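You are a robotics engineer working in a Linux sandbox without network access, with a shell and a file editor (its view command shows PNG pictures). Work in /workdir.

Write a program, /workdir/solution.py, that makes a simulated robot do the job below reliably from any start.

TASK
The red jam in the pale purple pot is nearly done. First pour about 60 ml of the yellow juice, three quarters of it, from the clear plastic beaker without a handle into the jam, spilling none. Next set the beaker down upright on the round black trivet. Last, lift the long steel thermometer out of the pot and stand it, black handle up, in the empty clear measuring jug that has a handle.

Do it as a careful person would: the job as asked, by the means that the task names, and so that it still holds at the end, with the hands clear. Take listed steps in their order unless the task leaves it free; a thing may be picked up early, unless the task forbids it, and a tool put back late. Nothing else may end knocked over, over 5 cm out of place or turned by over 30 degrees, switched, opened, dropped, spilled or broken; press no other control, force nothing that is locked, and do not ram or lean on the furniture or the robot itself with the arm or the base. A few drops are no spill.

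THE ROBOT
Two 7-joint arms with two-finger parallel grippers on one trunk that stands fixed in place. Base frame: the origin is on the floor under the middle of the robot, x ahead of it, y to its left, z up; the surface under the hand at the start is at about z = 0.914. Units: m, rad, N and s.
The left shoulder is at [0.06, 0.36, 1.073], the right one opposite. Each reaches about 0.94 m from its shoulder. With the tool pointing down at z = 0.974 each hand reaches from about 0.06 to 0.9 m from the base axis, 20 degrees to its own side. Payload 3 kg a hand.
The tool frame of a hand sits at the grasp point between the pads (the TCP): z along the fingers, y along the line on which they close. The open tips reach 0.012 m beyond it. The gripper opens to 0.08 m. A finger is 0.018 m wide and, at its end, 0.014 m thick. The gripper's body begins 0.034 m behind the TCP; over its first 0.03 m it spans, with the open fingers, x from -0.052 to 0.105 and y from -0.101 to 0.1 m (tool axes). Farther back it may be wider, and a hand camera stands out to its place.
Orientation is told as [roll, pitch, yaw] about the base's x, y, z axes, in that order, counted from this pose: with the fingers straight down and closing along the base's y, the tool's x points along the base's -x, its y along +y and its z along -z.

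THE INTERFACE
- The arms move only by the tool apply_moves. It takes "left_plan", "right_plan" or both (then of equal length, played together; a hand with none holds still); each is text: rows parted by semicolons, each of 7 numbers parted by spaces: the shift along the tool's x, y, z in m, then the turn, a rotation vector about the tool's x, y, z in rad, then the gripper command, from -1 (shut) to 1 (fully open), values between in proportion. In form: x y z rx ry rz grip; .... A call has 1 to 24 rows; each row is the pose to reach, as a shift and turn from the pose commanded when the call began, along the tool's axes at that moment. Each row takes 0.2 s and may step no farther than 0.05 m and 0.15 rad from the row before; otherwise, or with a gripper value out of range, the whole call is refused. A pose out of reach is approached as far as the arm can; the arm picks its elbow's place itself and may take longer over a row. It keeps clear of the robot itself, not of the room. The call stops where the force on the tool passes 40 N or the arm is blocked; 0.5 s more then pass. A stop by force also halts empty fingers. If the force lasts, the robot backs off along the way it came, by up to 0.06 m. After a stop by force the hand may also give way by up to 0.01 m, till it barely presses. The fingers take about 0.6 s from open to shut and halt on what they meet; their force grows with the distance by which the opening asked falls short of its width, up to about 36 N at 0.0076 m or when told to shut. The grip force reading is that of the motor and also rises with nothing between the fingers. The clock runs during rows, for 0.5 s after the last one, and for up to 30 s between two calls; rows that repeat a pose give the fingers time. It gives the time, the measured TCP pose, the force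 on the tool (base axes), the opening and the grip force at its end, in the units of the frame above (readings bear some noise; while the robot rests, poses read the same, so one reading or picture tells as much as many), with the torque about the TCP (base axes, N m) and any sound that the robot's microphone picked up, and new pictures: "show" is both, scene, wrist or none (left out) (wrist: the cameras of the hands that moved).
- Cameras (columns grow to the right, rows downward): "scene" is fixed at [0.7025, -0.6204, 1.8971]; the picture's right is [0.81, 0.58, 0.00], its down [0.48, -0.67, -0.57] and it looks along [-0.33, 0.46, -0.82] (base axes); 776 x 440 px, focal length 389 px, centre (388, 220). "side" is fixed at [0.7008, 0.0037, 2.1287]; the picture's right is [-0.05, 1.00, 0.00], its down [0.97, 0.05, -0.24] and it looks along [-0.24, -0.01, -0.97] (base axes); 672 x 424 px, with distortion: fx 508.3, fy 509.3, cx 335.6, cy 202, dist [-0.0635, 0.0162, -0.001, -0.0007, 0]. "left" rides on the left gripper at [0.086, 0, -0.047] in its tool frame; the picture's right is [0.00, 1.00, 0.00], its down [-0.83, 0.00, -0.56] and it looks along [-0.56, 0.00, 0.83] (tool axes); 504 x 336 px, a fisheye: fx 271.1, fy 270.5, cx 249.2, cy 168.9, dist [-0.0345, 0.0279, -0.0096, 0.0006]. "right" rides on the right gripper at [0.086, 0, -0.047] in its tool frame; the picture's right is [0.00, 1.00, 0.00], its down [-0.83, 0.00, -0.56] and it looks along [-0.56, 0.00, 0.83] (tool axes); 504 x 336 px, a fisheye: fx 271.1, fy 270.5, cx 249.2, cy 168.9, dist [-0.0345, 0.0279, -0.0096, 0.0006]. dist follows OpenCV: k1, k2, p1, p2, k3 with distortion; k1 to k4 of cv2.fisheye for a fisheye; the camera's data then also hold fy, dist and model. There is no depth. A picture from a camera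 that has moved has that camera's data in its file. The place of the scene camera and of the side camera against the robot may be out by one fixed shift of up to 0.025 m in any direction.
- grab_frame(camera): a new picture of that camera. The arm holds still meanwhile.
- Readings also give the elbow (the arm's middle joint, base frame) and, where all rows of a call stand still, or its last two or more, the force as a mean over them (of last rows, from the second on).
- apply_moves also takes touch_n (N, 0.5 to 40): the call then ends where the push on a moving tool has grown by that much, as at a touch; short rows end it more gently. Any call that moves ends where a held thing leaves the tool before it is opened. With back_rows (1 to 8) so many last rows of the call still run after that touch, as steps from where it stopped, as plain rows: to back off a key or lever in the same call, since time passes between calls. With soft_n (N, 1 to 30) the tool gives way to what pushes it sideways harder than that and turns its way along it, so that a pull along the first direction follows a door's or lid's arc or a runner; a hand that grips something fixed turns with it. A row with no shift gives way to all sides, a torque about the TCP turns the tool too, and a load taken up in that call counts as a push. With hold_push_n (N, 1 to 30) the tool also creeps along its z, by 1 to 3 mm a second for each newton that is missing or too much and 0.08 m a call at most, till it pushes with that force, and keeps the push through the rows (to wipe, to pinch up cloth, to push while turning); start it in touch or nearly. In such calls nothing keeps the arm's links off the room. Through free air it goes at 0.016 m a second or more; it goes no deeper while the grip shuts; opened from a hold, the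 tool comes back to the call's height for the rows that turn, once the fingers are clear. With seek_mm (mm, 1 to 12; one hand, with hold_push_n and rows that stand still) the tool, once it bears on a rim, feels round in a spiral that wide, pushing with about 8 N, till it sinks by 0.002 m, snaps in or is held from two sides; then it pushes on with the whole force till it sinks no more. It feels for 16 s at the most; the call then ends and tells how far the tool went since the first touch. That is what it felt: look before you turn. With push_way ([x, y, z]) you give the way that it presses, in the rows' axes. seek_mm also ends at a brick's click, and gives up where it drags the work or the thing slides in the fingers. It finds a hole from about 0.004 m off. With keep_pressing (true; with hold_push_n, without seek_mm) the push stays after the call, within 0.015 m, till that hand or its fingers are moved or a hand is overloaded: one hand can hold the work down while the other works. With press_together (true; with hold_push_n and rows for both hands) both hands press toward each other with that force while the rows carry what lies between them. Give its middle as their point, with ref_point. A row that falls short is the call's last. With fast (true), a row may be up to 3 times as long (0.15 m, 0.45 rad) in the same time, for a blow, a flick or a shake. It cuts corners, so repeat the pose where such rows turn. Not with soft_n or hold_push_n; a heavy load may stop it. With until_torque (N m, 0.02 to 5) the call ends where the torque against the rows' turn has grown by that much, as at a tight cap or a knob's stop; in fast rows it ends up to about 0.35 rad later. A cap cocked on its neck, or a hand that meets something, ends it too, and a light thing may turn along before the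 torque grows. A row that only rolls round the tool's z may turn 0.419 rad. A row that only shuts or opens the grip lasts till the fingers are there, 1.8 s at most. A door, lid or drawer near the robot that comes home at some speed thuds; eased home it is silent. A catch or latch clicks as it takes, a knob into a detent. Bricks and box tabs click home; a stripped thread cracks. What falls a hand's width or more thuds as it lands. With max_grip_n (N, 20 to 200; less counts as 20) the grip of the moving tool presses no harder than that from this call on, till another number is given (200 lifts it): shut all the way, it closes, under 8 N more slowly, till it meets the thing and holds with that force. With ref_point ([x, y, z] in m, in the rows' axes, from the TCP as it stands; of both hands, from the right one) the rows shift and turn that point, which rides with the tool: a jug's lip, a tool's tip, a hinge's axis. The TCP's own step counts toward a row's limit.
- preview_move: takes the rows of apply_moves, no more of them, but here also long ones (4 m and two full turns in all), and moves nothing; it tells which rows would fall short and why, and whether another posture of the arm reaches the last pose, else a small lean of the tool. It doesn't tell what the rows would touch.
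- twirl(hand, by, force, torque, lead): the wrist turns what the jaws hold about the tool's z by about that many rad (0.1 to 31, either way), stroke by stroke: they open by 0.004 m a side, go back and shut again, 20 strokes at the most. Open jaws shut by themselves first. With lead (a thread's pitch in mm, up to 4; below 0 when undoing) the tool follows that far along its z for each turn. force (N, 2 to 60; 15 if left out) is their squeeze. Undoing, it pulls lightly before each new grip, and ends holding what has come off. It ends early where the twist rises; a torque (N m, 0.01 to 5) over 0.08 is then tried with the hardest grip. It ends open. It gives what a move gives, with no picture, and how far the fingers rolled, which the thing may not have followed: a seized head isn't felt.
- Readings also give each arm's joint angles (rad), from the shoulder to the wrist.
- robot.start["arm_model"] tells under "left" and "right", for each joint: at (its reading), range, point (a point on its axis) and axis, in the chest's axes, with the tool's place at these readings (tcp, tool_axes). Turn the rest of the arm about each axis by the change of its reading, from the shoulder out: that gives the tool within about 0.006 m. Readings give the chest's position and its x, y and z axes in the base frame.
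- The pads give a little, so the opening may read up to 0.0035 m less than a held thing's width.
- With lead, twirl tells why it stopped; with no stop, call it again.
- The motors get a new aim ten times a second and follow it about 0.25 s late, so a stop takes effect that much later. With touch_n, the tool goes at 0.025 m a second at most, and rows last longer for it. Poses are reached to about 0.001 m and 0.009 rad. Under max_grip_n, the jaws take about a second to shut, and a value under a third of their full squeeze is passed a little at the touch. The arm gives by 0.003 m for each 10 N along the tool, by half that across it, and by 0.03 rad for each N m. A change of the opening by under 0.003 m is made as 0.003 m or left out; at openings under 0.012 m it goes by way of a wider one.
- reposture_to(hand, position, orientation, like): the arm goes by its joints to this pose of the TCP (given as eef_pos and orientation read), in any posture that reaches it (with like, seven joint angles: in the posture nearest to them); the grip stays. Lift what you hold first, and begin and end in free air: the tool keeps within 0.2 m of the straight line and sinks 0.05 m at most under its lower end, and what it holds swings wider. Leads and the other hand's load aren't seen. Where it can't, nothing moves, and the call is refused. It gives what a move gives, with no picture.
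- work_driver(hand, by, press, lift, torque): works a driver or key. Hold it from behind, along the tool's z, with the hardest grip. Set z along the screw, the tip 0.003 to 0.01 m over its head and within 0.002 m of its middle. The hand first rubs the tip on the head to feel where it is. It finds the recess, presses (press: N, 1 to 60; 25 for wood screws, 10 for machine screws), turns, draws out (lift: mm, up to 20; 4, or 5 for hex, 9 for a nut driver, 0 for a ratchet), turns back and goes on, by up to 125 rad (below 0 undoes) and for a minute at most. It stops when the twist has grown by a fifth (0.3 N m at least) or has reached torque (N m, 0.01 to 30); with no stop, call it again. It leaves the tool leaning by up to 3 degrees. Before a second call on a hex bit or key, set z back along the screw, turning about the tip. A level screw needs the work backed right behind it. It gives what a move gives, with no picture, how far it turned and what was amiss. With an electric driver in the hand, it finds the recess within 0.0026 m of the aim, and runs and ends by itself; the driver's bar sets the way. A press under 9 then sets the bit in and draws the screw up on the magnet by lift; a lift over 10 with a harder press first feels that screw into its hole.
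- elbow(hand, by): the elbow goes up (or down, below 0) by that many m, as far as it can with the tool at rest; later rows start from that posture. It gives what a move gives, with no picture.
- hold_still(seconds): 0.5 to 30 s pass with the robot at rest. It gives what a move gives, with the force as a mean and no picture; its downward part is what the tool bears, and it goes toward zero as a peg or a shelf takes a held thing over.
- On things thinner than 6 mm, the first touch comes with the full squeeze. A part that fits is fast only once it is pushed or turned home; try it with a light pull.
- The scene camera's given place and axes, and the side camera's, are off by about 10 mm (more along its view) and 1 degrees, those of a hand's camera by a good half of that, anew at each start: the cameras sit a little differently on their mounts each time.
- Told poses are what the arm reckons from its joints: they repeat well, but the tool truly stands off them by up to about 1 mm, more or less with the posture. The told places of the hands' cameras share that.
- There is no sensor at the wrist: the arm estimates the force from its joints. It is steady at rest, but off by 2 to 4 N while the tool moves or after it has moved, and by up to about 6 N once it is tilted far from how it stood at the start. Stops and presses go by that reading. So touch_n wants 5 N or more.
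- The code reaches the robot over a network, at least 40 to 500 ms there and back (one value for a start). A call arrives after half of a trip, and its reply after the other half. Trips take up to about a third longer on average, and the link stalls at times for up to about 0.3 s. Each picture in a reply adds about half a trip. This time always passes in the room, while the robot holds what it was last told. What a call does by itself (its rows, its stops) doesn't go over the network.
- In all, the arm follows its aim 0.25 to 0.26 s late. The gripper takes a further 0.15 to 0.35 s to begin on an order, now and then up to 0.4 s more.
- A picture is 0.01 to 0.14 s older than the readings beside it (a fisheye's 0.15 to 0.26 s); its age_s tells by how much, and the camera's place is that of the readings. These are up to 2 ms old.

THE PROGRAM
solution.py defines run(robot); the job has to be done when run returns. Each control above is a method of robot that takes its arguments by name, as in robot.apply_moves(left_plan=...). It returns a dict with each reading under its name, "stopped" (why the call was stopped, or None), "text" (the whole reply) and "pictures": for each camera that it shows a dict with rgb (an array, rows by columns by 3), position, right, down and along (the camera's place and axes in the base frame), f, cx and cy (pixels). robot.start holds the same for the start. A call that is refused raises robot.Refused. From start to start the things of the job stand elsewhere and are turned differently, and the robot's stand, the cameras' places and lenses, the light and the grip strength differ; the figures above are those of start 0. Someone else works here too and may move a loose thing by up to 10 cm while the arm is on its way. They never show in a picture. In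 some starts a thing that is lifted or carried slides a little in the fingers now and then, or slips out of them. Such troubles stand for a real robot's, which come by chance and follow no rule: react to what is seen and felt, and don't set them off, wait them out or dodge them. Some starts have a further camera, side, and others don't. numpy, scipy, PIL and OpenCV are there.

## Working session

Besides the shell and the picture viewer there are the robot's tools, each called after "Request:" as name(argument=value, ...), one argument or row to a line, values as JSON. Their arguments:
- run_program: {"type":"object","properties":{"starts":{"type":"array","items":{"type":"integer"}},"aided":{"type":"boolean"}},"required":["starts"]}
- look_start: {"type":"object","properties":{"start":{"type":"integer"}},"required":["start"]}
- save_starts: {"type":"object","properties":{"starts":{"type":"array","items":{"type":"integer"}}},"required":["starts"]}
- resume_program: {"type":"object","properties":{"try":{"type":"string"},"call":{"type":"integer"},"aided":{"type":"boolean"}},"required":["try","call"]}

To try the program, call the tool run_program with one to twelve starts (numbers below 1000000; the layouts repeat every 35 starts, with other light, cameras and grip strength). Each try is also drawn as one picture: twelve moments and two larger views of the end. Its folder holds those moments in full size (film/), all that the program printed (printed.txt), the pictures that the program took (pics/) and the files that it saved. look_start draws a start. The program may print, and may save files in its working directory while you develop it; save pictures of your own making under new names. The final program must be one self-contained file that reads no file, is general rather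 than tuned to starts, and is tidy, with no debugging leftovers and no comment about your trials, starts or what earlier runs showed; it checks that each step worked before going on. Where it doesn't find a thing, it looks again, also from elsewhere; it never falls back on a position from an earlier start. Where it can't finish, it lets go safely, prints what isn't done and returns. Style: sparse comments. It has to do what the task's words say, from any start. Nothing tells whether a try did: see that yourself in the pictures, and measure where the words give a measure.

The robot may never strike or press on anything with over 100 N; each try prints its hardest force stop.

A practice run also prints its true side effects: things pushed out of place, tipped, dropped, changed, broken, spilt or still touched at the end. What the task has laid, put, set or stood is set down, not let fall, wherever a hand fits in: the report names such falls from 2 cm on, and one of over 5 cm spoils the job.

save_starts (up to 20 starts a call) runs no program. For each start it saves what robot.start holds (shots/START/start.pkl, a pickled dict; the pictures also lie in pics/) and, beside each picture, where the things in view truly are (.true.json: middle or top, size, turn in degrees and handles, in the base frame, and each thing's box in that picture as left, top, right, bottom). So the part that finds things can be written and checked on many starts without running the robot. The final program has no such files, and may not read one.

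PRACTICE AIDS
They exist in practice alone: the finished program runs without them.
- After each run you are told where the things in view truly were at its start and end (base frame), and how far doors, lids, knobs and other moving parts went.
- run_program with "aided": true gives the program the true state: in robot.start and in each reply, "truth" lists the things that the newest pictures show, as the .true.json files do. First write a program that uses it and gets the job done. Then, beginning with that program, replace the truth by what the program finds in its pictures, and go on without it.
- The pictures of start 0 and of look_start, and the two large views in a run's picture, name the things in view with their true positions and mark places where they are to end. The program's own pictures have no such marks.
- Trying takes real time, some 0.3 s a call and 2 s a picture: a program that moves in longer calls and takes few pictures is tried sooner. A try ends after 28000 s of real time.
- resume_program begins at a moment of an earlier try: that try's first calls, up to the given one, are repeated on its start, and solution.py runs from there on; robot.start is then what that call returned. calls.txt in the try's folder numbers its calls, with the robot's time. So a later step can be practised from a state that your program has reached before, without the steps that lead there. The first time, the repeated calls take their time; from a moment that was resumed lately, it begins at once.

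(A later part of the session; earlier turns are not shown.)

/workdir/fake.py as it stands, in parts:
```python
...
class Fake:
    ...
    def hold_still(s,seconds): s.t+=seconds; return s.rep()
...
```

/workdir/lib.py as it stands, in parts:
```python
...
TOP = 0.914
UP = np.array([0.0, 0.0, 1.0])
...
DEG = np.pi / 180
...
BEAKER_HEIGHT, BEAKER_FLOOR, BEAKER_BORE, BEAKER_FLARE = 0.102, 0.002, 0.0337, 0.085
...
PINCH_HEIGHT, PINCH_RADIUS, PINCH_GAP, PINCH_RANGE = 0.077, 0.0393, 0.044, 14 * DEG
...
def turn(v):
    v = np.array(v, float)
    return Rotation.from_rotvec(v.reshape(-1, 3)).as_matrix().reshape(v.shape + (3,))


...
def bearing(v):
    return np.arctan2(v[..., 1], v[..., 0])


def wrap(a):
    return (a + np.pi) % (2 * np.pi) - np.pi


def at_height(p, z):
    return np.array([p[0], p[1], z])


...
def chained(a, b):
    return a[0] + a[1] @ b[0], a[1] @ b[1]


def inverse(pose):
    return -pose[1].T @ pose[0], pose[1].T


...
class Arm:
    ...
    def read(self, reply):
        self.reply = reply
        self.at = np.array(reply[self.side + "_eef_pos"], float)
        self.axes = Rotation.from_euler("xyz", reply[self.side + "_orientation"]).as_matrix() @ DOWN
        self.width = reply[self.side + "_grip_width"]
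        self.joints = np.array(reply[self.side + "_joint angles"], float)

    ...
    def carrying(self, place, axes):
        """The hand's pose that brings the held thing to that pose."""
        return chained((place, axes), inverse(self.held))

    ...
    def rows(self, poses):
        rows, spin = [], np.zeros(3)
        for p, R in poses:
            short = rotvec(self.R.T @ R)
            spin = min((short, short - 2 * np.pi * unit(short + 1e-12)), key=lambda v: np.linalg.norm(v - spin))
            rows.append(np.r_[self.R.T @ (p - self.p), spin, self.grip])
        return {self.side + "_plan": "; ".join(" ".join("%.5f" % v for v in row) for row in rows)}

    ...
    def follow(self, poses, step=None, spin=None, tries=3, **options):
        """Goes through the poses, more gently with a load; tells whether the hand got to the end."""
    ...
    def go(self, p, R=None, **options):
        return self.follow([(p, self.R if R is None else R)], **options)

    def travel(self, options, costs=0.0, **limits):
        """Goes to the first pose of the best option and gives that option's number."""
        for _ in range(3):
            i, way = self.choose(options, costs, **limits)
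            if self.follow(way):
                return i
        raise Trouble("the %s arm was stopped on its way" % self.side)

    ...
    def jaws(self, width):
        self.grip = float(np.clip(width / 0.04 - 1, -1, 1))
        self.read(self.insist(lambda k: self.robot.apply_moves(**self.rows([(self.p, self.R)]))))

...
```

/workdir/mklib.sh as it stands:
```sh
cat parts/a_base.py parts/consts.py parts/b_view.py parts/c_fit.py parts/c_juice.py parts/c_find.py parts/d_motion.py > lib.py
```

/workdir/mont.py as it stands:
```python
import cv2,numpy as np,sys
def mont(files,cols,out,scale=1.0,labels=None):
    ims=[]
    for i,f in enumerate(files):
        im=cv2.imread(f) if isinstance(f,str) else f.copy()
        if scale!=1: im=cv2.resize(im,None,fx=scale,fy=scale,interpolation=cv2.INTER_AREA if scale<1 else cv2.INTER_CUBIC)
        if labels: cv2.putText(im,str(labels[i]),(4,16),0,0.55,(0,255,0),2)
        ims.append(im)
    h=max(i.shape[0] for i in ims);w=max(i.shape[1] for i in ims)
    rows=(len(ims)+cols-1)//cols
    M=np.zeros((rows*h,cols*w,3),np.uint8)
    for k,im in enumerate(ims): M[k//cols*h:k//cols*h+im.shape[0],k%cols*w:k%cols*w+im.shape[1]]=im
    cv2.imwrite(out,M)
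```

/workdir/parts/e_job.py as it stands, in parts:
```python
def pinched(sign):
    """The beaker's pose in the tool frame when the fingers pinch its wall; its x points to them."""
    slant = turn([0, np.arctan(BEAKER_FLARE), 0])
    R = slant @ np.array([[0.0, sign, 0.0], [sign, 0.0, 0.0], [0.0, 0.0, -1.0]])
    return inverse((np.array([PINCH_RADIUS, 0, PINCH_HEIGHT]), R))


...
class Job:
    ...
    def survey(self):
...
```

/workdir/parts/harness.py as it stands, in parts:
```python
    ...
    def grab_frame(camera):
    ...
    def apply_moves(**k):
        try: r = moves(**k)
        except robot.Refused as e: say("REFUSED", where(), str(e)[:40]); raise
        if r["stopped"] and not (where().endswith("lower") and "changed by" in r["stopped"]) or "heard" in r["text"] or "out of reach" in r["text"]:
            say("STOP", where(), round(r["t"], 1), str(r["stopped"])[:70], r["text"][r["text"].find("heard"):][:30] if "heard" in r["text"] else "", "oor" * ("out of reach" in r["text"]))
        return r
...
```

View /workdir/v/m.png

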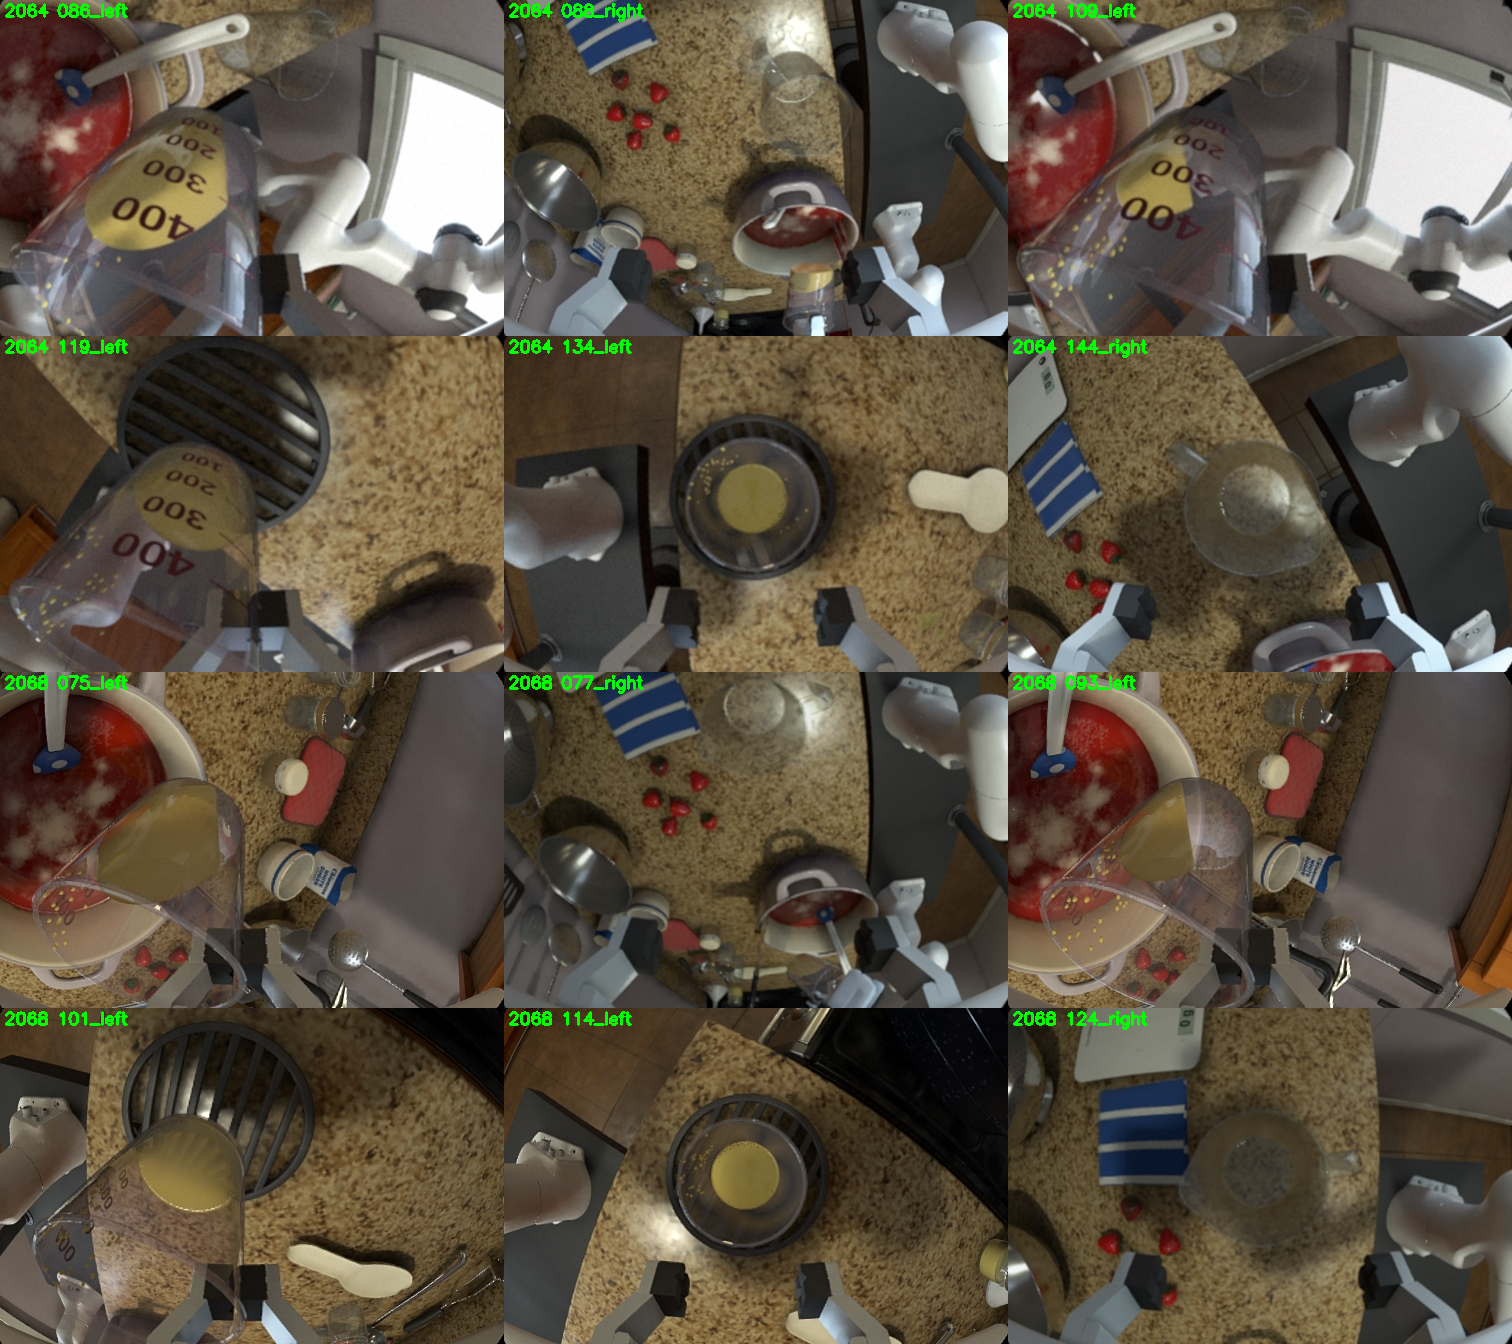

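```bash
cd /workdir; sed -n 1,40p parts/a_base.py; cat parts/hook_lift3.py
cat > v/probe.py <<'E'
def run(robot):
    s = robot.start
    print({k: s[k] for k in ("t", "left_eef_pos", "left_orientation", "left_grip_width", "left_wrist_force", "left_torque")})
    robot.hold_still(seconds=1.0)
    robot.grab_frame(camera="left")
E
cp v/probe.py solution.py
```

```text
"""Pours three quarters of the juice into the jam, sets the beaker on the trivet and stands the thermometer in the jug.

Everything is found with the hand cameras. The left hand works with the beaker, the right one with the thermometer.
A pose is a pair of a position and a rotation matrix.
"""
import cv2
import numpy as np
from scipy.optimize import brentq, least_squares
from scipy.spatial.transform import Rotation

TOP = 0.914
UP = np.array([0.0, 0.0, 1.0])
DOWN = np.diag([-1.0, 1.0, -1.0])
DEG = np.pi / 180
CAMERA_AT = np.array([0.086, 0.0, -0.047])
CAMERA_AXES = np.array([[0.0, -0.82703, -0.56216], [1.0, 0.0, 0.0], [0.0, -0.56216, 0.82703]])

JUICE_ML, POUR_SHARE = 80.0, 0.75
CLUTTER_BACK, CLUTTER_UP, CUPBOARD_BACK, CUPBOARD_UP, SIDE_LIMIT = 0.405, 0.1, 0.41, 0.465, 0.79
POT_HEIGHT, POT_REACH = 0.122, 0.186
BEAKER_HEIGHT, BEAKER_FLOOR, BEAKER_BORE, BEAKER_FLARE = 0.102, 0.002, 0.0337, 0.085
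BEAKER_WALL, BEAKER_RIDGE, BEAKER_FACETS, LIP_HEAD = 0.00275, 0.00205, 14, 0.0023
PINCH_HEIGHT, PINCH_RADIUS, PINCH_GAP, PINCH_RANGE = 0.077, 0.0393, 0.044, 14 * DEG
TRIVET_RADIUS, TRIVET_HEIGHT = 0.09, 0.018
JUG_HEIGHT, JUG_FLOOR, JUG_REACH = 0.145, 0.004, 0.11
CLIP_RADIUS, CLIP_HEIGHT, CLIP_LEAN = 0.1328, 0.1668, 8 * DEG
FOOT_DEPTH, GRIP_HEIGHT, LOOP_RADIUS = 0.1635, 0.111, 0.0046
CARRY_LEANS, READ_LEAN = np.array([5, 14, 25, 38]) * DEG, 45 * DEG
LEAST_GAP, BARRED = 0.008, 100.0
FINGER_ROW, LAST_ROW = 246, 332


class Trouble(Exception):
    """A step did not work."""


class NoWay(Trouble):
    """No free way to the pose was found."""



GRIP, LEAN, CYCLES = 20, 10, 30
def HOOK(G, J, T):
    J["took"] = True
    def truth(arm):
        r = arm.robot.grab_frame(camera="left")
        return [x for x in r["truth"] if x["name"] == "measuring beaker"][0]
    def shut(arm):
        arm.grip = -1.0
        arm.read(arm.robot.apply_moves(**arm.rows([(arm.p, arm.R)]), max_grip_n=GRIP))
    def pour(self):
        arm, beaker = self.left, self.beaker
        held, ways = pinched(arm.sign), np.arange(0, 360, 15) * DEG
        arm.jaws(PINCH_GAP)
        grasps = [chained((beaker.place, turn(UP * way)), inverse(held)) for way in ways]
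        options = [[(p - 0.06 * R[:, 2], R), (p, R), (p + UP * 0.06, R)] for p, R in grasps]
        i = arm.travel(options, 0.3 * np.maximum(np.cos(ways), 0), near=("beaker",)); way = ways[i]
        arm.go(*options[i][1], step=.01); print()
        for k in range(CYCLES):
            t = truth(arm)
            if t["tilt"] > 20: print("fell"); break
            place = at_height(t["centre"], TOP)
            def grasp(a): return chained((place, turn(UP * (way + a * DEG))), inverse(held))
            ph = np.degrees(bearing(grasp(0)[1][:, 1])) - t["yaw"]
            a0 = np.degrees(wrap(np.radians(14 * (12.86 - ph)))) / 14
            for a in (a0, a0 + 2, a0 - 2, a0):
                arm.jaws(.02); arm.go(*grasp(a), step=.005); shut(arm)
                if arm.width < .00315: break
            w0 = arm.width; f0 = arm.reply["left_finger_force"]
            base, R0 = arm.p.copy(), arm.R.copy(); arm.held = held
            R1 = arm.carrying(place, turn(UP * (way + a * DEG)) @ turn([0, -LEAN * DEG, 0]))[1]
            try:
                arm.follow([(base + UP * .006, R0), (base + UP * .025, R1), (base + UP * .06, R1)], step=.012)
                arm.go(base + [-.05, .05, .2]); arm.go(base + UP * .06, R0)
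            except Slipped: print(k, "slipped out"); break
            arm.held = None; t = truth(arm); arm.held = held
            c = np.round(1000 * (arm.axes.T @ (t["centre"] - arm.at) - held[0] - held[1] @ [0, 0, .051])).astype(int)
            if k == 0: print("force", f0, c, np.round(R1[:, 2], 3))
            if abs(c[2]) > 1 or t["tilt"] > 0: print("%d: w%.1f>%.1f" % (k, w0 * 1000, arm.width * 1000), *c, "%d°" % t["tilt"], end=" | ")
            LOWER(self, arm, (base, R0), .025, .02)
            arm.release(.02)
        raise SystemExit
    Job.pour = pour
LOWER = Job.lower
```

Request:
resume_program(
  try="046_start2064",
  call=63,
  aided=true,
)

```text
start 2064: the program ran to its end; ended at 79 s after 2 calls; force stops 0; side effects: spilled 2 ml, and the words allow no drop; beaker is still touched; something was spilt; picture: runs/047_start2064/film.png
truly, at the start (base frame, m): measuring beaker middle [0.609, 0.239, 0.965], turned -91.0 degrees; jam pot middle [0.426, -0.052, 0.975], turned 81.0 degrees; trivet top [0.377, 0.398, 0.932], turned 108.0 degrees; jam thermometer middle [0.304, 0.013, 1.08], turned 61.0 degrees; measuring jug top [0.368, -0.369, 0.918], turned -66.0 degrees; dotted spatula middle [0.44, -0.158, 1.015], turned -172.0 degrees; jar lid middle [0.745, 0.18, 0.994], turned -80.0 degrees; thermometer clip middle [0.305, 0.017, 1.024], turned to -7.7 degrees (shut -19.0, open 25.0); trivet middle [0.377, 0.398, 0.923], turned 108.0 degrees; open canning jar middle [0.745, 0.28, 0.956], turned -60.0 degrees; capped canning jar middle [0.745, 0.18, 0.956], turned -80.0 degrees; spoon rest middle [0.675, 0.4, 0.928], turned -6.0 degrees; dial middle [0.755, 0.065, 0.962], turned to 0.0 degrees (shut 0.0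, open 355.0)
truly, at the end (base frame, m): measuring beaker middle [0.607, 0.24, 1.02], turned -92.0 degrees; jam pot middle [0.426, -0.052, 0.975], turned 81.0 degrees; trivet top [0.377, 0.398, 0.932], turned 108.0 degrees; jam thermometer middle [0.304, 0.013, 1.08], turned 61.0 degrees; measuring jug top [0.368, -0.369, 0.918], turned -66.0 degrees; open canning jar middle [0.745, 0.28, 0.956], turned -60.0 degrees; jar lid middle [0.745, 0.18, 0.994], turned -80.0 degrees; capped canning jar middle [0.745, 0.18, 0.956], turned -80.0 degrees; spoon rest middle [0.675, 0.4, 0.928], turned -6.0 degrees; trivet middle [0.377, 0.398, 0.923], turned 108.0 degrees; dial middle [0.755, 0.065, 0.962], turned to 0.0 degrees (shut 0.0, open 355.0); ladle middle [0.845, 0.34, 0.958], turned -87.0 degrees; kitchen timer middle [0.755, 0.065, 0.931], turned -100.0 degrees; measuring jug middle [0.374, -0.382, 0.986], turned -66.0 degrees; pot holder middle [0.915, 0.08, 0.92], turned -86.0 degrees; potato masher middle [0.955, 0.37, 0.944], turned 88.0 degrees
truly, parts that move: thermometer clip turns from -19 (shut) to 25 (open) degrees: -7.7 at the start, -7.7 to -7.7 on the way, -7.7 at the end; dial turns from 0 (shut) to 355 (open) degrees: 0 at the start, 0 to 0 on the way, 0 at the end
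{'t': 76.9, 'left_eef_pos': [0.5841, 0.2701, 1.0506], 'left_orientation': [-0.002, -0.002, 0.635], 'left_grip_width': 0.0028, 'left_wrist_force': [1.3, 1.0, -1.3], 'left_torque': [-0.11, 0.08, 0.01]}
```

Request:
resume_program(
  try="046_start2064",
  call=62,
  aided=true,
)

```text
start 2064: the program ran to its end; ended at 76 s after 2 calls; force stops 0; side effects: beaker is still touched; picture: runs/048_start2064/film.png
truly, at the start (base frame, m): measuring beaker middle [0.609, 0.239, 0.965], turned -91.0 degrees; jam pot middle [0.426, -0.052, 0.975], turned 81.0 degrees; trivet top [0.377, 0.398, 0.932], turned 108.0 degrees; jam thermometer middle [0.304, 0.013, 1.08], turned 61.0 degrees; measuring jug top [0.368, -0.369, 0.918], turned -66.0 degrees; dotted spatula middle [0.44, -0.158, 1.015], turned -172.0 degrees; jar lid middle [0.745, 0.18, 0.994], turned -80.0 degrees; thermometer clip middle [0.305, 0.017, 1.024], turned to -7.7 degrees (shut -19.0, open 25.0); trivet middle [0.377, 0.398, 0.923], turned 108.0 degrees; open canning jar middle [0.745, 0.28, 0.956], turned -60.0 degrees; capped canning jar middle [0.745, 0.18, 0.956], turned -80.0 degrees; spoon rest middle [0.675, 0.4, 0.928], turned -6.0 degrees; dial middle [0.755, 0.065, 0.962], turned to 0.0 degrees (shut 0.0, open 355.0)
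truly, at the end (base frame, m): measuring beaker middle [0.609, 0.238, 0.965], turned -92.0 degrees; jam pot middle [0.426, -0.052, 0.975], turned 81.0 degrees; trivet top [0.377, 0.398, 0.932], turned 108.0 degrees; jam thermometer middle [0.304, 0.013, 1.08], turned 61.0 degrees; measuring jug top [0.368, -0.369, 0.918], turned -66.0 degrees; open canning jar middle [0.745, 0.28, 0.956], turned -60.0 degrees; spoon rest middle [0.675, 0.4, 0.928], turned -6.0 degrees; jar lid middle [0.745, 0.18, 0.994], turned -80.0 degrees; capped canning jar middle [0.745, 0.18, 0.956], turned -80.0 degrees; trivet middle [0.377, 0.398, 0.923], turned 108.0 degrees; dial middle [0.755, 0.065, 0.962], turned to 0.0 degrees (shut 0.0, open 355.0); ladle middle [0.845, 0.34, 0.958], turned -87.0 degrees; kitchen timer middle [0.755, 0.065, 0.931], turned -100.0 degrees; measuring jug middle [0.374, -0.382, 0.986], turned -66.0 degrees; pot holder middle [0.915, 0.08, 0.92], turned -86.0 degrees; potato masher middle [0.955, 0.37, 0.944], turned 88.0 degrees
truly, parts that move: thermometer clip turns from -19 (shut) to 25 (open) degrees: -7.7 at the start, -7.7 to -7.7 on the way, -7.7 at the end; dial turns from 0 (shut) to 355 (open) degrees: 0 at the start, 0 to 0 on the way, 0 at the end
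{'t': 74.5, 'left_eef_pos': [0.5847, 0.2701, 0.9908], 'left_orientation': [-0.086, 0.0, 0.635], 'left_grip_width': 0.0028, 'left_wrist_force': [0.0, 1.0, -1.1], 'left_torque': [-0.32, -0.14, 0.0]}
```

```bash
cd /workdir && cp v/final_3.py solution.py; ls runs/047_start2064/pics runs/048_start2064/pics; python3 - <<'E'
from mont import mont
import glob
f=[sorted(glob.glob('runs/%s_start2064/pics/*_left.png'%k))[-1] for k in ('048','047')]
mont(f,2,'v/m.png',1.6,['before lift','after lift'])
E
for r in 030 031 032 033 040 041; do for d in runs/${r}_*; do echo "$d: $(grep -o 'GRIP, LEAN, CYCLES = .*' $d/solution.py)"; tail -n +2 $d/printed.txt | tr '\n' ' ' | cut -c1-700; echo; done; done 2>/dev/null | tail -60
```

```text
runs/047_start2064/pics:
079_left.json
079_left.png

runs/048_start2064/pics:
078_left.json
078_left.png
runs/030_start0: 
; lift t54 w4.5 [ -1 -38  29] 0 |  t56 w4.5 [ -1 -37  29] 0 |  t58 w4.0 [  1 -37  29] 3 |  t60 w4.0 [  1 -37  29] 3 |  t63 w4.0 [  1 -37  29] 3 |  t65 w4.0 [  1 -38  30] 3 |  t68 w4.3 [  1 -38  29] 3 | down True 2;  b0.44(1); b0.49(1); b0.31(1); shut t91 w4.0 [ -1 -38  29] 0 | w3.5 t93 ; lift t93 w3.5 [ -4 -37  36] 5 |  t95 w3.0 [ -3 -37  36] 4 |  t97 w3.0 [ -3 -37  37] 4 |  t100 w3.0 [ -3 -37  38] 4 |  t102 w2.7 [ -2 -38  37] 2 |  t104 w2.7 [ -1 -37  36] 2 |  t106 w2.7 [ -2 -38  37] 2 | down True 9;  b0.41(1); b0.47(1); b0.28(1); shut t130 w3.0 [  0 -37  29] 0 | w3.0 t132 ; lift t132 w3.0 [  1 -38  29] 0 |  t134 w3.0 [  1 -37  29] 0 |  t136 w3.0 [  1 -37  29] 0 |  t138 w3.0 [  0 -37  30] 0 

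runs/030_start120: 
; lift t61 w3.5 [  0 -37  29] 0 |  t63 w3.5 [  0 -37  29] 0 |  t65 w3.5 [  0 -37  29] 0 |  t68 w3.5 [  0 -37  29] 0 |  t70 w2.9 [  0 -37  29] 0 |  t73 w2.9 [ -1 -37  30] 0 |  t76 w2.9 [ -1 -38  29] 0 | down True 0;  b0.44(2); b0.45(2); b0.29(2); shut t103 w3.1 [ -1 -37  29] 0 | w3.1 t105 ; lift t106 w3.1 [ -1 -37  29] 0 |  t108 w3.1 [  0 -37  29] 0 |  t110 w3.1 [  0 -37  30] 0 |  t112 w3.1 [ -1 -37  29] 0 |  t115 w3.1 [  0 -36  29] 0 |  t118 w3.1 [ -1 -37  28] 0 |  t120 w3.1 [ -1 -37  29] 0 | down True 0;  b0.44(2); b0.44(3); b0.29(3); shut t148 w3.3 [  0 -37  29] 0 | w3.3 t151 ; lift t151 w3.3 [ -1 -37  29] 0 |  t153 w3.1 [  0 -37  30] 0 |  t156 w3.1 [  0 -37  29] 0 |  t158 w3.1 [  0 -37  2

runs/030_start174: 
; lift t76 w4.3 [  0 -36  29] 0 |  t78 w4.3 [  0 -36  29] 0 |  t81 w4.3 [ -1 -37  29] 0 |  t83 w4.3 [  0 -37  29] 0 |  t86 w4.1 [  1 -36  29] 4 |  t89 w4.1 [  0 -37  29] 4 |  t92 w4.1 [  1 -36  29] 4 | down True 2;  b0.42(1); b0.30(1); b0.26(1); shut t119 w4.3 [ -1 -36  29] 0 | w4.3 t122 ; lift t122 w4.3 [ -1 -37  29] 0 |  t124 w4.3 [ -1 -36  29] 0 |  t127 w4.3 [ -1 -37  29] 0 |  t130 w4.3 [ -1 -37  29] 0 |  t132 w4.3 [  0 -37  30] 0 |  t135 w4.3 [ -1 -36  31] 0 |  t138 w3.9 [  1 -36  29] 4 | down True 2;  b0.41(1); b0.29(1); b0.24(2); shut t167 w3.9 [ -1 -37  30] 0 | w3.5 t169 ; lift t169 w3.5 [ -4 -37  35] 5 |  t172 w2.9 [ -4 -36  35] 6 |  t174 w2.9 [ -4 -36  35] 6 |  t177 w2.8 [ -2 -37  3

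runs/031_start0: 
MOVED measuring beaker [ 0.    0.   -0.06] attempt/pour; 3.0 shut w3.0 0 0 0 0° | MOVED measuring beaker [0.   0.   0.06] attempt/pour;  w3.0 0 0 0 0° | MOVED measuring beaker [-0.05   0.05   0.141] attempt/pour;  w3.0 0 0 -1 0° | MOVED measuring beaker [ 0.05  -0.05  -0.141] attempt/pour;  w3.0 0 0 1 0° | down True -0;  MOVED measuring beaker [ 0.001  0.    -0.06 ] attempt/pour; 3.0 shut w3.0 -1 0 0 0° | MOVED measuring beaker [ 0.    -0.001  0.057] attempt/pour;  w2.7 0 0 3 0° | MOVED measuring beaker [-0.05   0.051  0.139] attempt/pour;  w2.7 0 0 4 0° | MOVED measuring beaker [ 0.05  -0.051 -0.14 ] attempt/pour;  w2.7 0 0 4 0° | down True 4;  MOVED measuring beaker [ 0.     0.    -0.056] 

runs/031_start174: 
MOVED measuring beaker [ 0.    0.   -0.06] attempt/pour; 2.8 shut w2.8 0 0 0 0° | MOVED measuring beaker [0.   0.   0.06] attempt/pour;  w2.8 0 1 0 0° | MOVED measuring beaker [-0.049  0.049  0.14 ] attempt/pour;  w2.8 -1 0 0 0° | MOVED measuring beaker [ 0.049 -0.05  -0.141] attempt/pour;  w2.8 0 1 0 0° | down True -0;  MOVED measuring beaker [ 0.     0.    -0.059] attempt/pour; 2.9 shut w2.9 -1 1 0 0° | MOVED measuring beaker [0.001 0.    0.06 ] attempt/pour;  w2.9 -1 0 -1 0° | MOVED measuring beaker [-0.049  0.05   0.138] attempt/pour;  w2.8 -2 0 2 2° | MOVED measuring beaker [ 0.05  -0.05  -0.141] attempt/pour;  w2.8 -2 1 3 3° | down True 3;  MOVED measuring beaker [-0.001  0.001 -0.057]

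runs/032_start0: 
force 21.5 [-1  0  0] 3: w3.0>2.7 -1 0 10 0° | 5: w3.0>3.0 0 0 3 0° | 6: w3.0>2.7 -2 0 14 1° | STOP attempt/pour 205.5 stopped in row 9 (left hand): the held thing left the tool; the comman  ; 8: w3.0>3.0 0 -1 4 1° | 11: w3.0>3.0 1 0 8 2° | 12: w3.0>2.7 0 0 12 1° | 15: w3.0>2.7 0 0 21 0° | 17: w3.0>2.7 0 0 15 1° | 21: w3.0>3.0 0 0 0 1° | 25: w3.0>3.0 0 0 3 0° | 29: w3.0>3.0 -1 0 3 0° | end t 631 

runs/032_start174: 
force 21.5 [-1  1 11] 0: w3.1>2.9 -1 1 11 1° | 6: w2.9>2.8 -1 0 12 0° | 8: w2.9>2.9 0 1 0 1° | 9: w2.9>2.9 0 0 4 1° | 10: w2.9>2.9 -1 0 3 1° | STOP attempt/pour 313.1 stopped in row 9 (left hand): the held thing left the tool; the comman  ; 11: w2.9>2.9 -1 1 6 0° | 12: w2.9>2.9 0 1 1 1° | 17: w2.9>2.9 -1 0 3 1° | 23: w2.9>2.9 -1 0 4 0° | 24: w2.9>2.9 0 1 7 2° | 25: w2.9>2.9 -1 0 -1 1° | 28: w2.9>2.9 -1 0 3 1° | end t 734 

runs/033_start0: 
force 35.6 [-1  0  0] 1: w3.0>2.7 -1 0 0 1° | 4: w2.7>2.7 0 0 8 0° | 11: w2.7>2.7 -1 -1 4 0° | 12: w2.7>2.7 -1 0 4 1° | 14: w3.0>2.7 0 0 4 0° | 16: w3.0>2.7 -1 1 4 1° | 19: w3.0>2.7 -1 0 4 0° | 20: w2.7>2.7 0 0 2 0° | 22: w3.2>2.7 0 -1 3 0° | 23: w3.0>2.7 -1 0 4 0° | 25: w2.7>2.7 -1 0 2 0° | 29: w2.7>2.7 -1 0 3 0° | end t 598 

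runs/033_start174: 
force 35.8 [-1  0  0] 2: w3.2>2.8 -1 1 0 1° | 5: w2.9>2.8 -1 1 0 1° | 9: w2.8>2.8 -1 0 2 0° | 10: w2.8>2.8 0 0 2 0° | 14: w2.9>2.8 0 1 1 1° | 15: w2.8>2.8 -1 0 4 0° | 17: w3.2>2.8 0 0 3 1° | 23: w3.2>2.8 0 1 0 1° | 27: w2.8>2.8 0 0 7 1° | 28: w2.8>2.8 -1 1 4 0° | end t 689 

runs/040_start0: GRIP, LEAN, CYCLES = 20, 4.86, 30
force 21.7 [0 0 0] [ 0.  0. -1.] 0: w3.0>3.0 0 0 0 1° | 1: w3.0>2.7 0 0 12 1° | 2: w3.0>3.0 0 0 0 1° | 4: w3.0>3.0 -1 0 3 0° | 9: w3.0>3.0 0 0 4 0° | 14: w3.0>3.0 -1 0 11 1° | 20: w3.0>2.7 0 0 12 1° | 25: w3.0>3.0 -1 0 5 0° | 28: w3.0>3.0 0 0 3 0° | end t 643 

runs/040_start174: GRIP, LEAN, CYCLES = 20, 4.86, 30
force 21.8 [-1  1  3] [-0.  0. -1.] 0: w3.1>2.9 -1 1 3 0° | 2: w2.9>2.9 0 1 3 0° | 4: w2.9>2.9 -1 1 4 1° | 6: w2.9>2.9 -1 0 7 1° | 11: w2.9>2.9 -1 0 7 1° | 12: w2.9>2.9 -1 0 3 0° | 15: w2.9>2.9 -1 0 7 1° | 19: w2.9>2.9 -1 1 6 0° | end t 742 

runs/040_start2015: GRIP, LEAN, CYCLES = 20, 4.86, 30
STOP attempt/pour 49.6 stopped in row 8 (left hand): the held thing left the tool; the comman  ; force 20.4 [0 1 7] [-0.  0. -1.] 0: w2.8>2.8 0 1 7 1° | 2: w2.8>2.8 0 0 7 0° | 11: w2.8>2.8 0 0 4 0° | 13: w2.8>2.8 0 0 0 1° | 17: w2.8>2.8 0 0 3 0° | 18: w2.8>2.8 0 0 0 1° | 24: w3.2>2.8 0 0 0 1° | 25: w2.8>2.8 0 0 0 1° | 26: w2.8>2.8 0 0 14 1° | 28: w2.8>2.8 0 1 -1 1° | 29: w2.8>2.8 0 0 0 1° | end t 725 

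runs/041_start0: GRIP, LEAN, CYCLES = 20, 10, 30
force 21.9 [-1  0  0] [ 0.011  0.089 -0.996] 3: w3.0>3.0 -1 0 4 0° | 4: w3.0>3.0 0 0 0 1° | 11: w3.0>2.7 -1 0 11 1° | 13: w3.0>3.0 -1 -1 -1 1° | 23: w3.0>3.0 0 0 4 0° | 28: w3.0>3.0 0 0 0 1° | end t 645 

runs/041_start174: GRIP, LEAN, CYCLES = 20, 10, 30
force 21.9 [-1  1  0] [-0.055  0.071 -0.996] 0: w2.9>2.9 -1 1 0 1° | 1: w2.9>2.9 -1 1 0 1° | 4: w2.9>2.9 -1 0 4 0° | 5: w3.1>2.9 0 1 2 0° | 7: w2.9>2.9 -1 1 12 0° | 12: w2.9>2.9 0 0 9 1° | 13: w2.9>2.9 0 0 8 1° | 14: w2.9>2.9 0 0 4 0° | 17: w2.9>2.9 -1 0 9 1° | 25: w3.1>2.9 0 0 5 0° | 28: w2.9>2.9 0 0 3 0° | end t 737 

runs/041_start2015: GRIP, LEAN, CYCLES = 20, 10, 30
force 20.7 [0 0 6] [-0.043  0.079 -0.996] 0: w2.8>2.8 0 0 6 0° | 5: w3.2>2.8 0 0 4 1° | 8: w2.8>2.8 -1 0 18 0° | 10: w3.2>2.8 1 1 9 1° | 11: w2.8>2.8 0 0 0 1° | 14: w3.2>2.8 0 0 0 1° | 21: w2.8>2.8 -1 0 3 1° | 23: w2.8>2.8 -1 0 1 1° | 24: w3.2>2.8 0 0 0 1° | 26: w3.2>2.8 -1 0 6 0° | 27: w2.8>2.8 0 0 6 0° | 28: w2.8>2.8 0 0 -1 1° | 29: w3.2>2.8 0 0 7 1° | end t 818 
```

View /workdir/v/m.png

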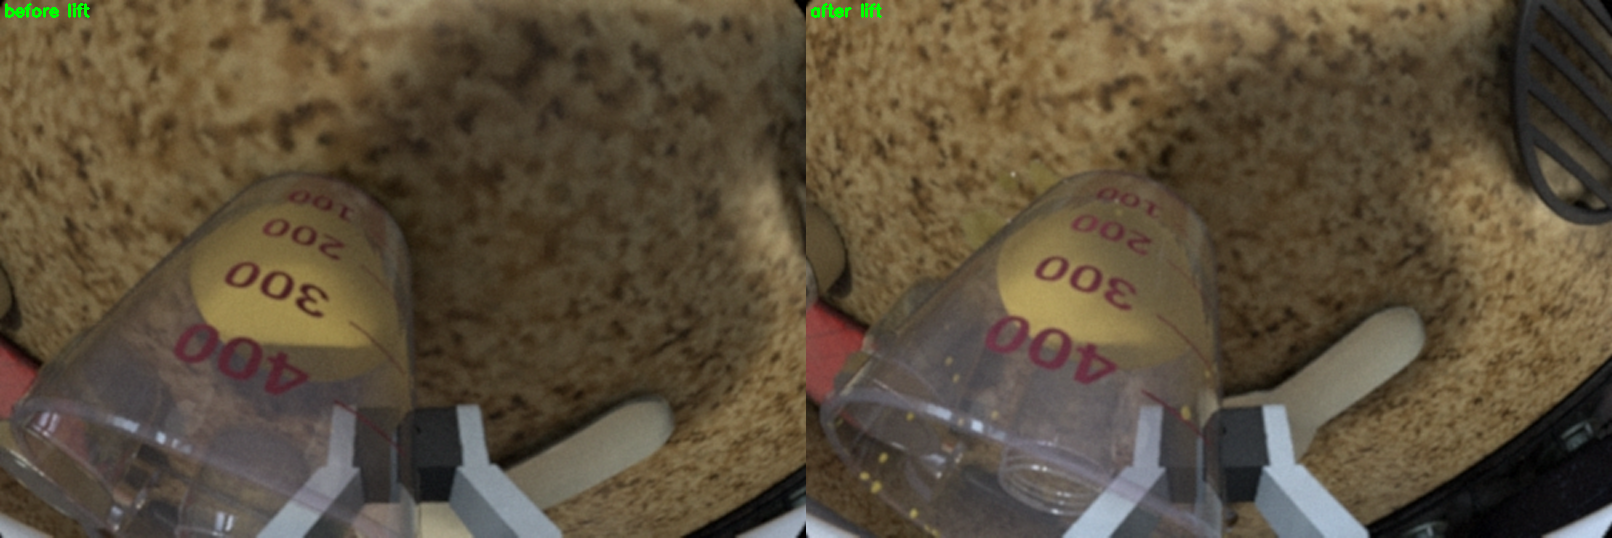

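```bash
cd /workdir && python3 - <<'E'
from mont import mont
import glob,cv2
ims=[];lab=[]
for r in ['033_start0','033_start174','032_start0','032_start174','040_start0','040_start174','040_start2015','041_start0','041_start174','041_start2015']:
    fs=sorted(glob.glob('runs/%s/pics/*_left.png'%r),key=lambda x:int(x.split('/')[-1].split('_')[0]))
    print(r,len(fs))
    ims.append(cv2.imread(fs[-1])[90:336,0:300]);lab.append(r)
mont(ims,4,'v/m.png',1.3,lab)
E
```

```text
033_start0 65
033_start174 65
032_start0 65
032_start174 65
040_start0 65
040_start174 65
040_start2015 65
041_start0 65
041_start174 65
041_start2015 65
```

View /workdir/v/m.png

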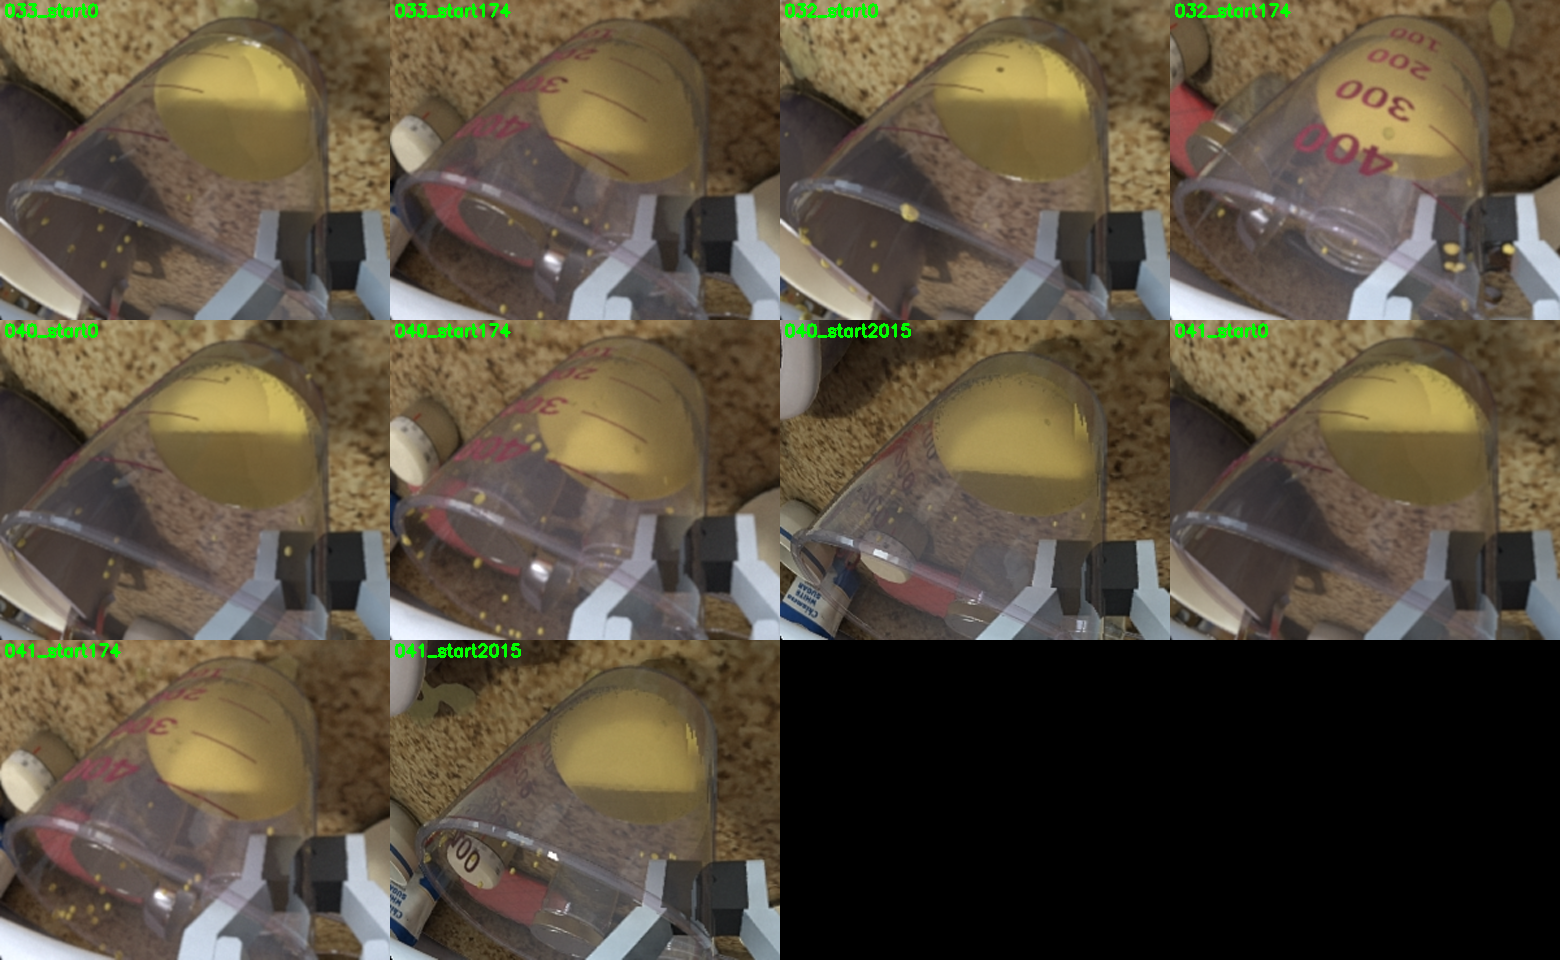

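```bash
cd /workdir
cat > parts/hook_lift4.py <<'E'


# ---- dev: lift trials ----
import json, time
CYCLES, SEED = 30, 1
def run(robot):
    global PINCH_HEIGHT, PINCH_RADIUS
    job = Job(robot)
    job.survey()
    arm, beaker = job.left, job.beaker
    rng = np.random.default_rng([SEED, int(abs(robot.start["left_eef_pos"][0]) * 1e5), int(abs(robot.start["right_eef_pos"][1]) * 1e5)])
    log, shots = open("cyc.jsonl", "w"), [0]
    def truth(name=None):
        r = robot.grab_frame(camera="left")
        if name:
            cv2.imwrite(name, r["pictures"]["left"]["rgb"][:, :, ::-1])
        return [x for x in r["truth"] if x["name"] == "measuring beaker"][0]
    def shut(grip):
        arm.grip = -1.0
        arm.read(robot.apply_moves(**arm.rows([(arm.p, arm.R)]), max_grip_n=grip))
    def inhand(height):
        global PINCH_HEIGHT, PINCH_RADIUS
        PINCH_HEIGHT, PINCH_RADIUS = height, 0.0393 + BEAKER_FLARE * (height - 0.077)
        return pinched(1)
    held, ways = inhand(0.077), np.arange(0, 360, 15) * DEG
    arm.jaws(PINCH_GAP)
    grasps = [chained((beaker.place, turn(UP * way)), inverse(held)) for way in ways]
    options = [[(p - 0.06 * R[:, 2], R), (p, R), (p + UP * 0.06, R)] for p, R in grasps]
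    i = arm.travel(options, 0.3 * np.maximum(np.cos(ways), 0), near=("beaker",)); way = ways[i]
    arm.go(*options[i][1], step=.01)
    arm.jaws(0.02)
    arm.check_load = lambda: None
    for k in range(CYCLES + 1):
        t = truth("s%02d.png" % k)
        if t["tilt"] > 20: print("fell"); break
        if k == CYCLES: break
        grip, lean, height = int(rng.choice([20, 200])), float(rng.choice([4.86, 20])), float(rng.choice([0.073, 0.083]))
        held = inhand(height)
        place = at_height(t["centre"], TOP)
        def grasp(a, held=held): return chained((place, turn(UP * (way + a * DEG))), inverse(held))
        ph = np.degrees(bearing(grasp(0)[1][:, 1])) - t["yaw"]
        a0 = np.degrees(wrap(np.radians(14 * (12.86 - ph)))) / 14
        for n, a in enumerate((a0, a0 + 1.5, a0 - 1.5, a0)):
            if n: arm.jaws(.02)
            arm.go(*grasp(a), step=.008); shut(grip)
            if arm.width < .0031 + 0.0002 * (height < 0.075): break
        e = dict(k=k, grip=grip, lean=lean, height=height, w0=arm.width, f0=arm.reply["left_finger_force"], real=[], stops=[])
        base, R0 = arm.p.copy(), arm.R.copy(); arm.held = held
        R1 = arm.carrying(place, turn(UP * (way + a * DEG)) @ turn([0, -lean * DEG, 0]))[1]
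        def timed(poses, **kw):
            t0 = time.time()
            if not arm.follow(poses, **kw):
                e["stops"].append(str(arm.reply["stopped"])[:60]); arm.follow(poses[-1:], **kw)
            e["real"].append(round(time.time() - t0, 1))
        def slid():
            t = truth()
            return np.round(1000 * (arm.axes.T @ (t["centre"] - arm.at) - held[0] - held[1] @ [0, 0, .051]), 1).tolist() + [t["tilt"], arm.width]
        timed([(base + UP * .006, R0), (base + UP * (.025 if lean < 10 else .05), R1), (base + UP * .06, R1)], step=.012)
        e["lift"] = slid()
        timed([(base + [-.05, .05, .2], R1)]); timed([(base + UP * .06, R0)])
        e["carry"] = slid()
        if abs(e["carry"][2]) > 35: print("slipped out"); log.write(json.dumps(e) + "\n"); break
        arm.go(base + UP * (e["carry"][2] / 1000 + 0.003), step=.012)
        t0 = time.time()
        arm.go(base + UP * (e["carry"][2] / 1000 - 0.0005), step=.002)
        e["w1"] = arm.width
        arm.held = None
        arm.jaws(0.006); arm.jaws(.02)
        e["real"].append(round(time.time() - t0, 1))
        arm.go(*grasp(a, inhand(0.077)), step=.008)
        log.write(json.dumps(e) + "\n"); log.flush()
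E
grep -n "def release" -A14 solution.py; grep -n "def check_load" -A14 solution.py
sh mklib.sh; cat lib.py parts/e_job.py parts/hook_lift4.py > solution.py; python3 -c "import solution"
```

```text
705:    def release(self, width):
706-        self.held, self.load = None, []
707-        self.jaws(width)
708-
709-    def hand(self):
710-        """Balls (x, y, z, radius) that cover the hand, in the tool frame."""
711-        balls = [(0, y, -0.064, 0.033) for y in (-0.075, -0.045, -0.015, 0.015, 0.045, 0.075)]
712-        balls += [(-0.028, 0, -0.062, 0.03), (0.087, 0, -0.053, 0.026), (0.06, 0, -0.09, 0.025)]
713-        balls += [(0, 0, -0.125, 0.062), (0, 0, -0.17, 0.056), (0, 0, -0.225, 0.058)]
714-        for s in (-1, 1):
715-            balls += [(0, s * (self.width / 2 + 0.007), 0.002, 0.012), (0, s * (self.width / 2 + 0.015), -0.02, 0.014)]
716-        return balls
717-
718-    def note_other(self):
719-        other = self.other
691:    def check_load(self):
692-        if self.held and self.width < 0.001:
693-            place = self.at + self.axes @ self.held[0]
694-            self.held, self.load = None, []
695-            raise Slipped(self, place)
696-
697-    def hold(self, held, balls):
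698-        """Notes a thing in the hand by its pose in the tool frame and the balls that cover it in its own."""
699-        self.held, self.load = held, [(*(held[0] + held[1] @ b[:3]), b[3]) for b in balls]
700-
701-    def carrying(self, place, axes):
702-        """The hand's pose that brings the held thing to that pose."""
703-        return chained((place, axes), inverse(self.held))
704-
705-    def release(self, width):
```

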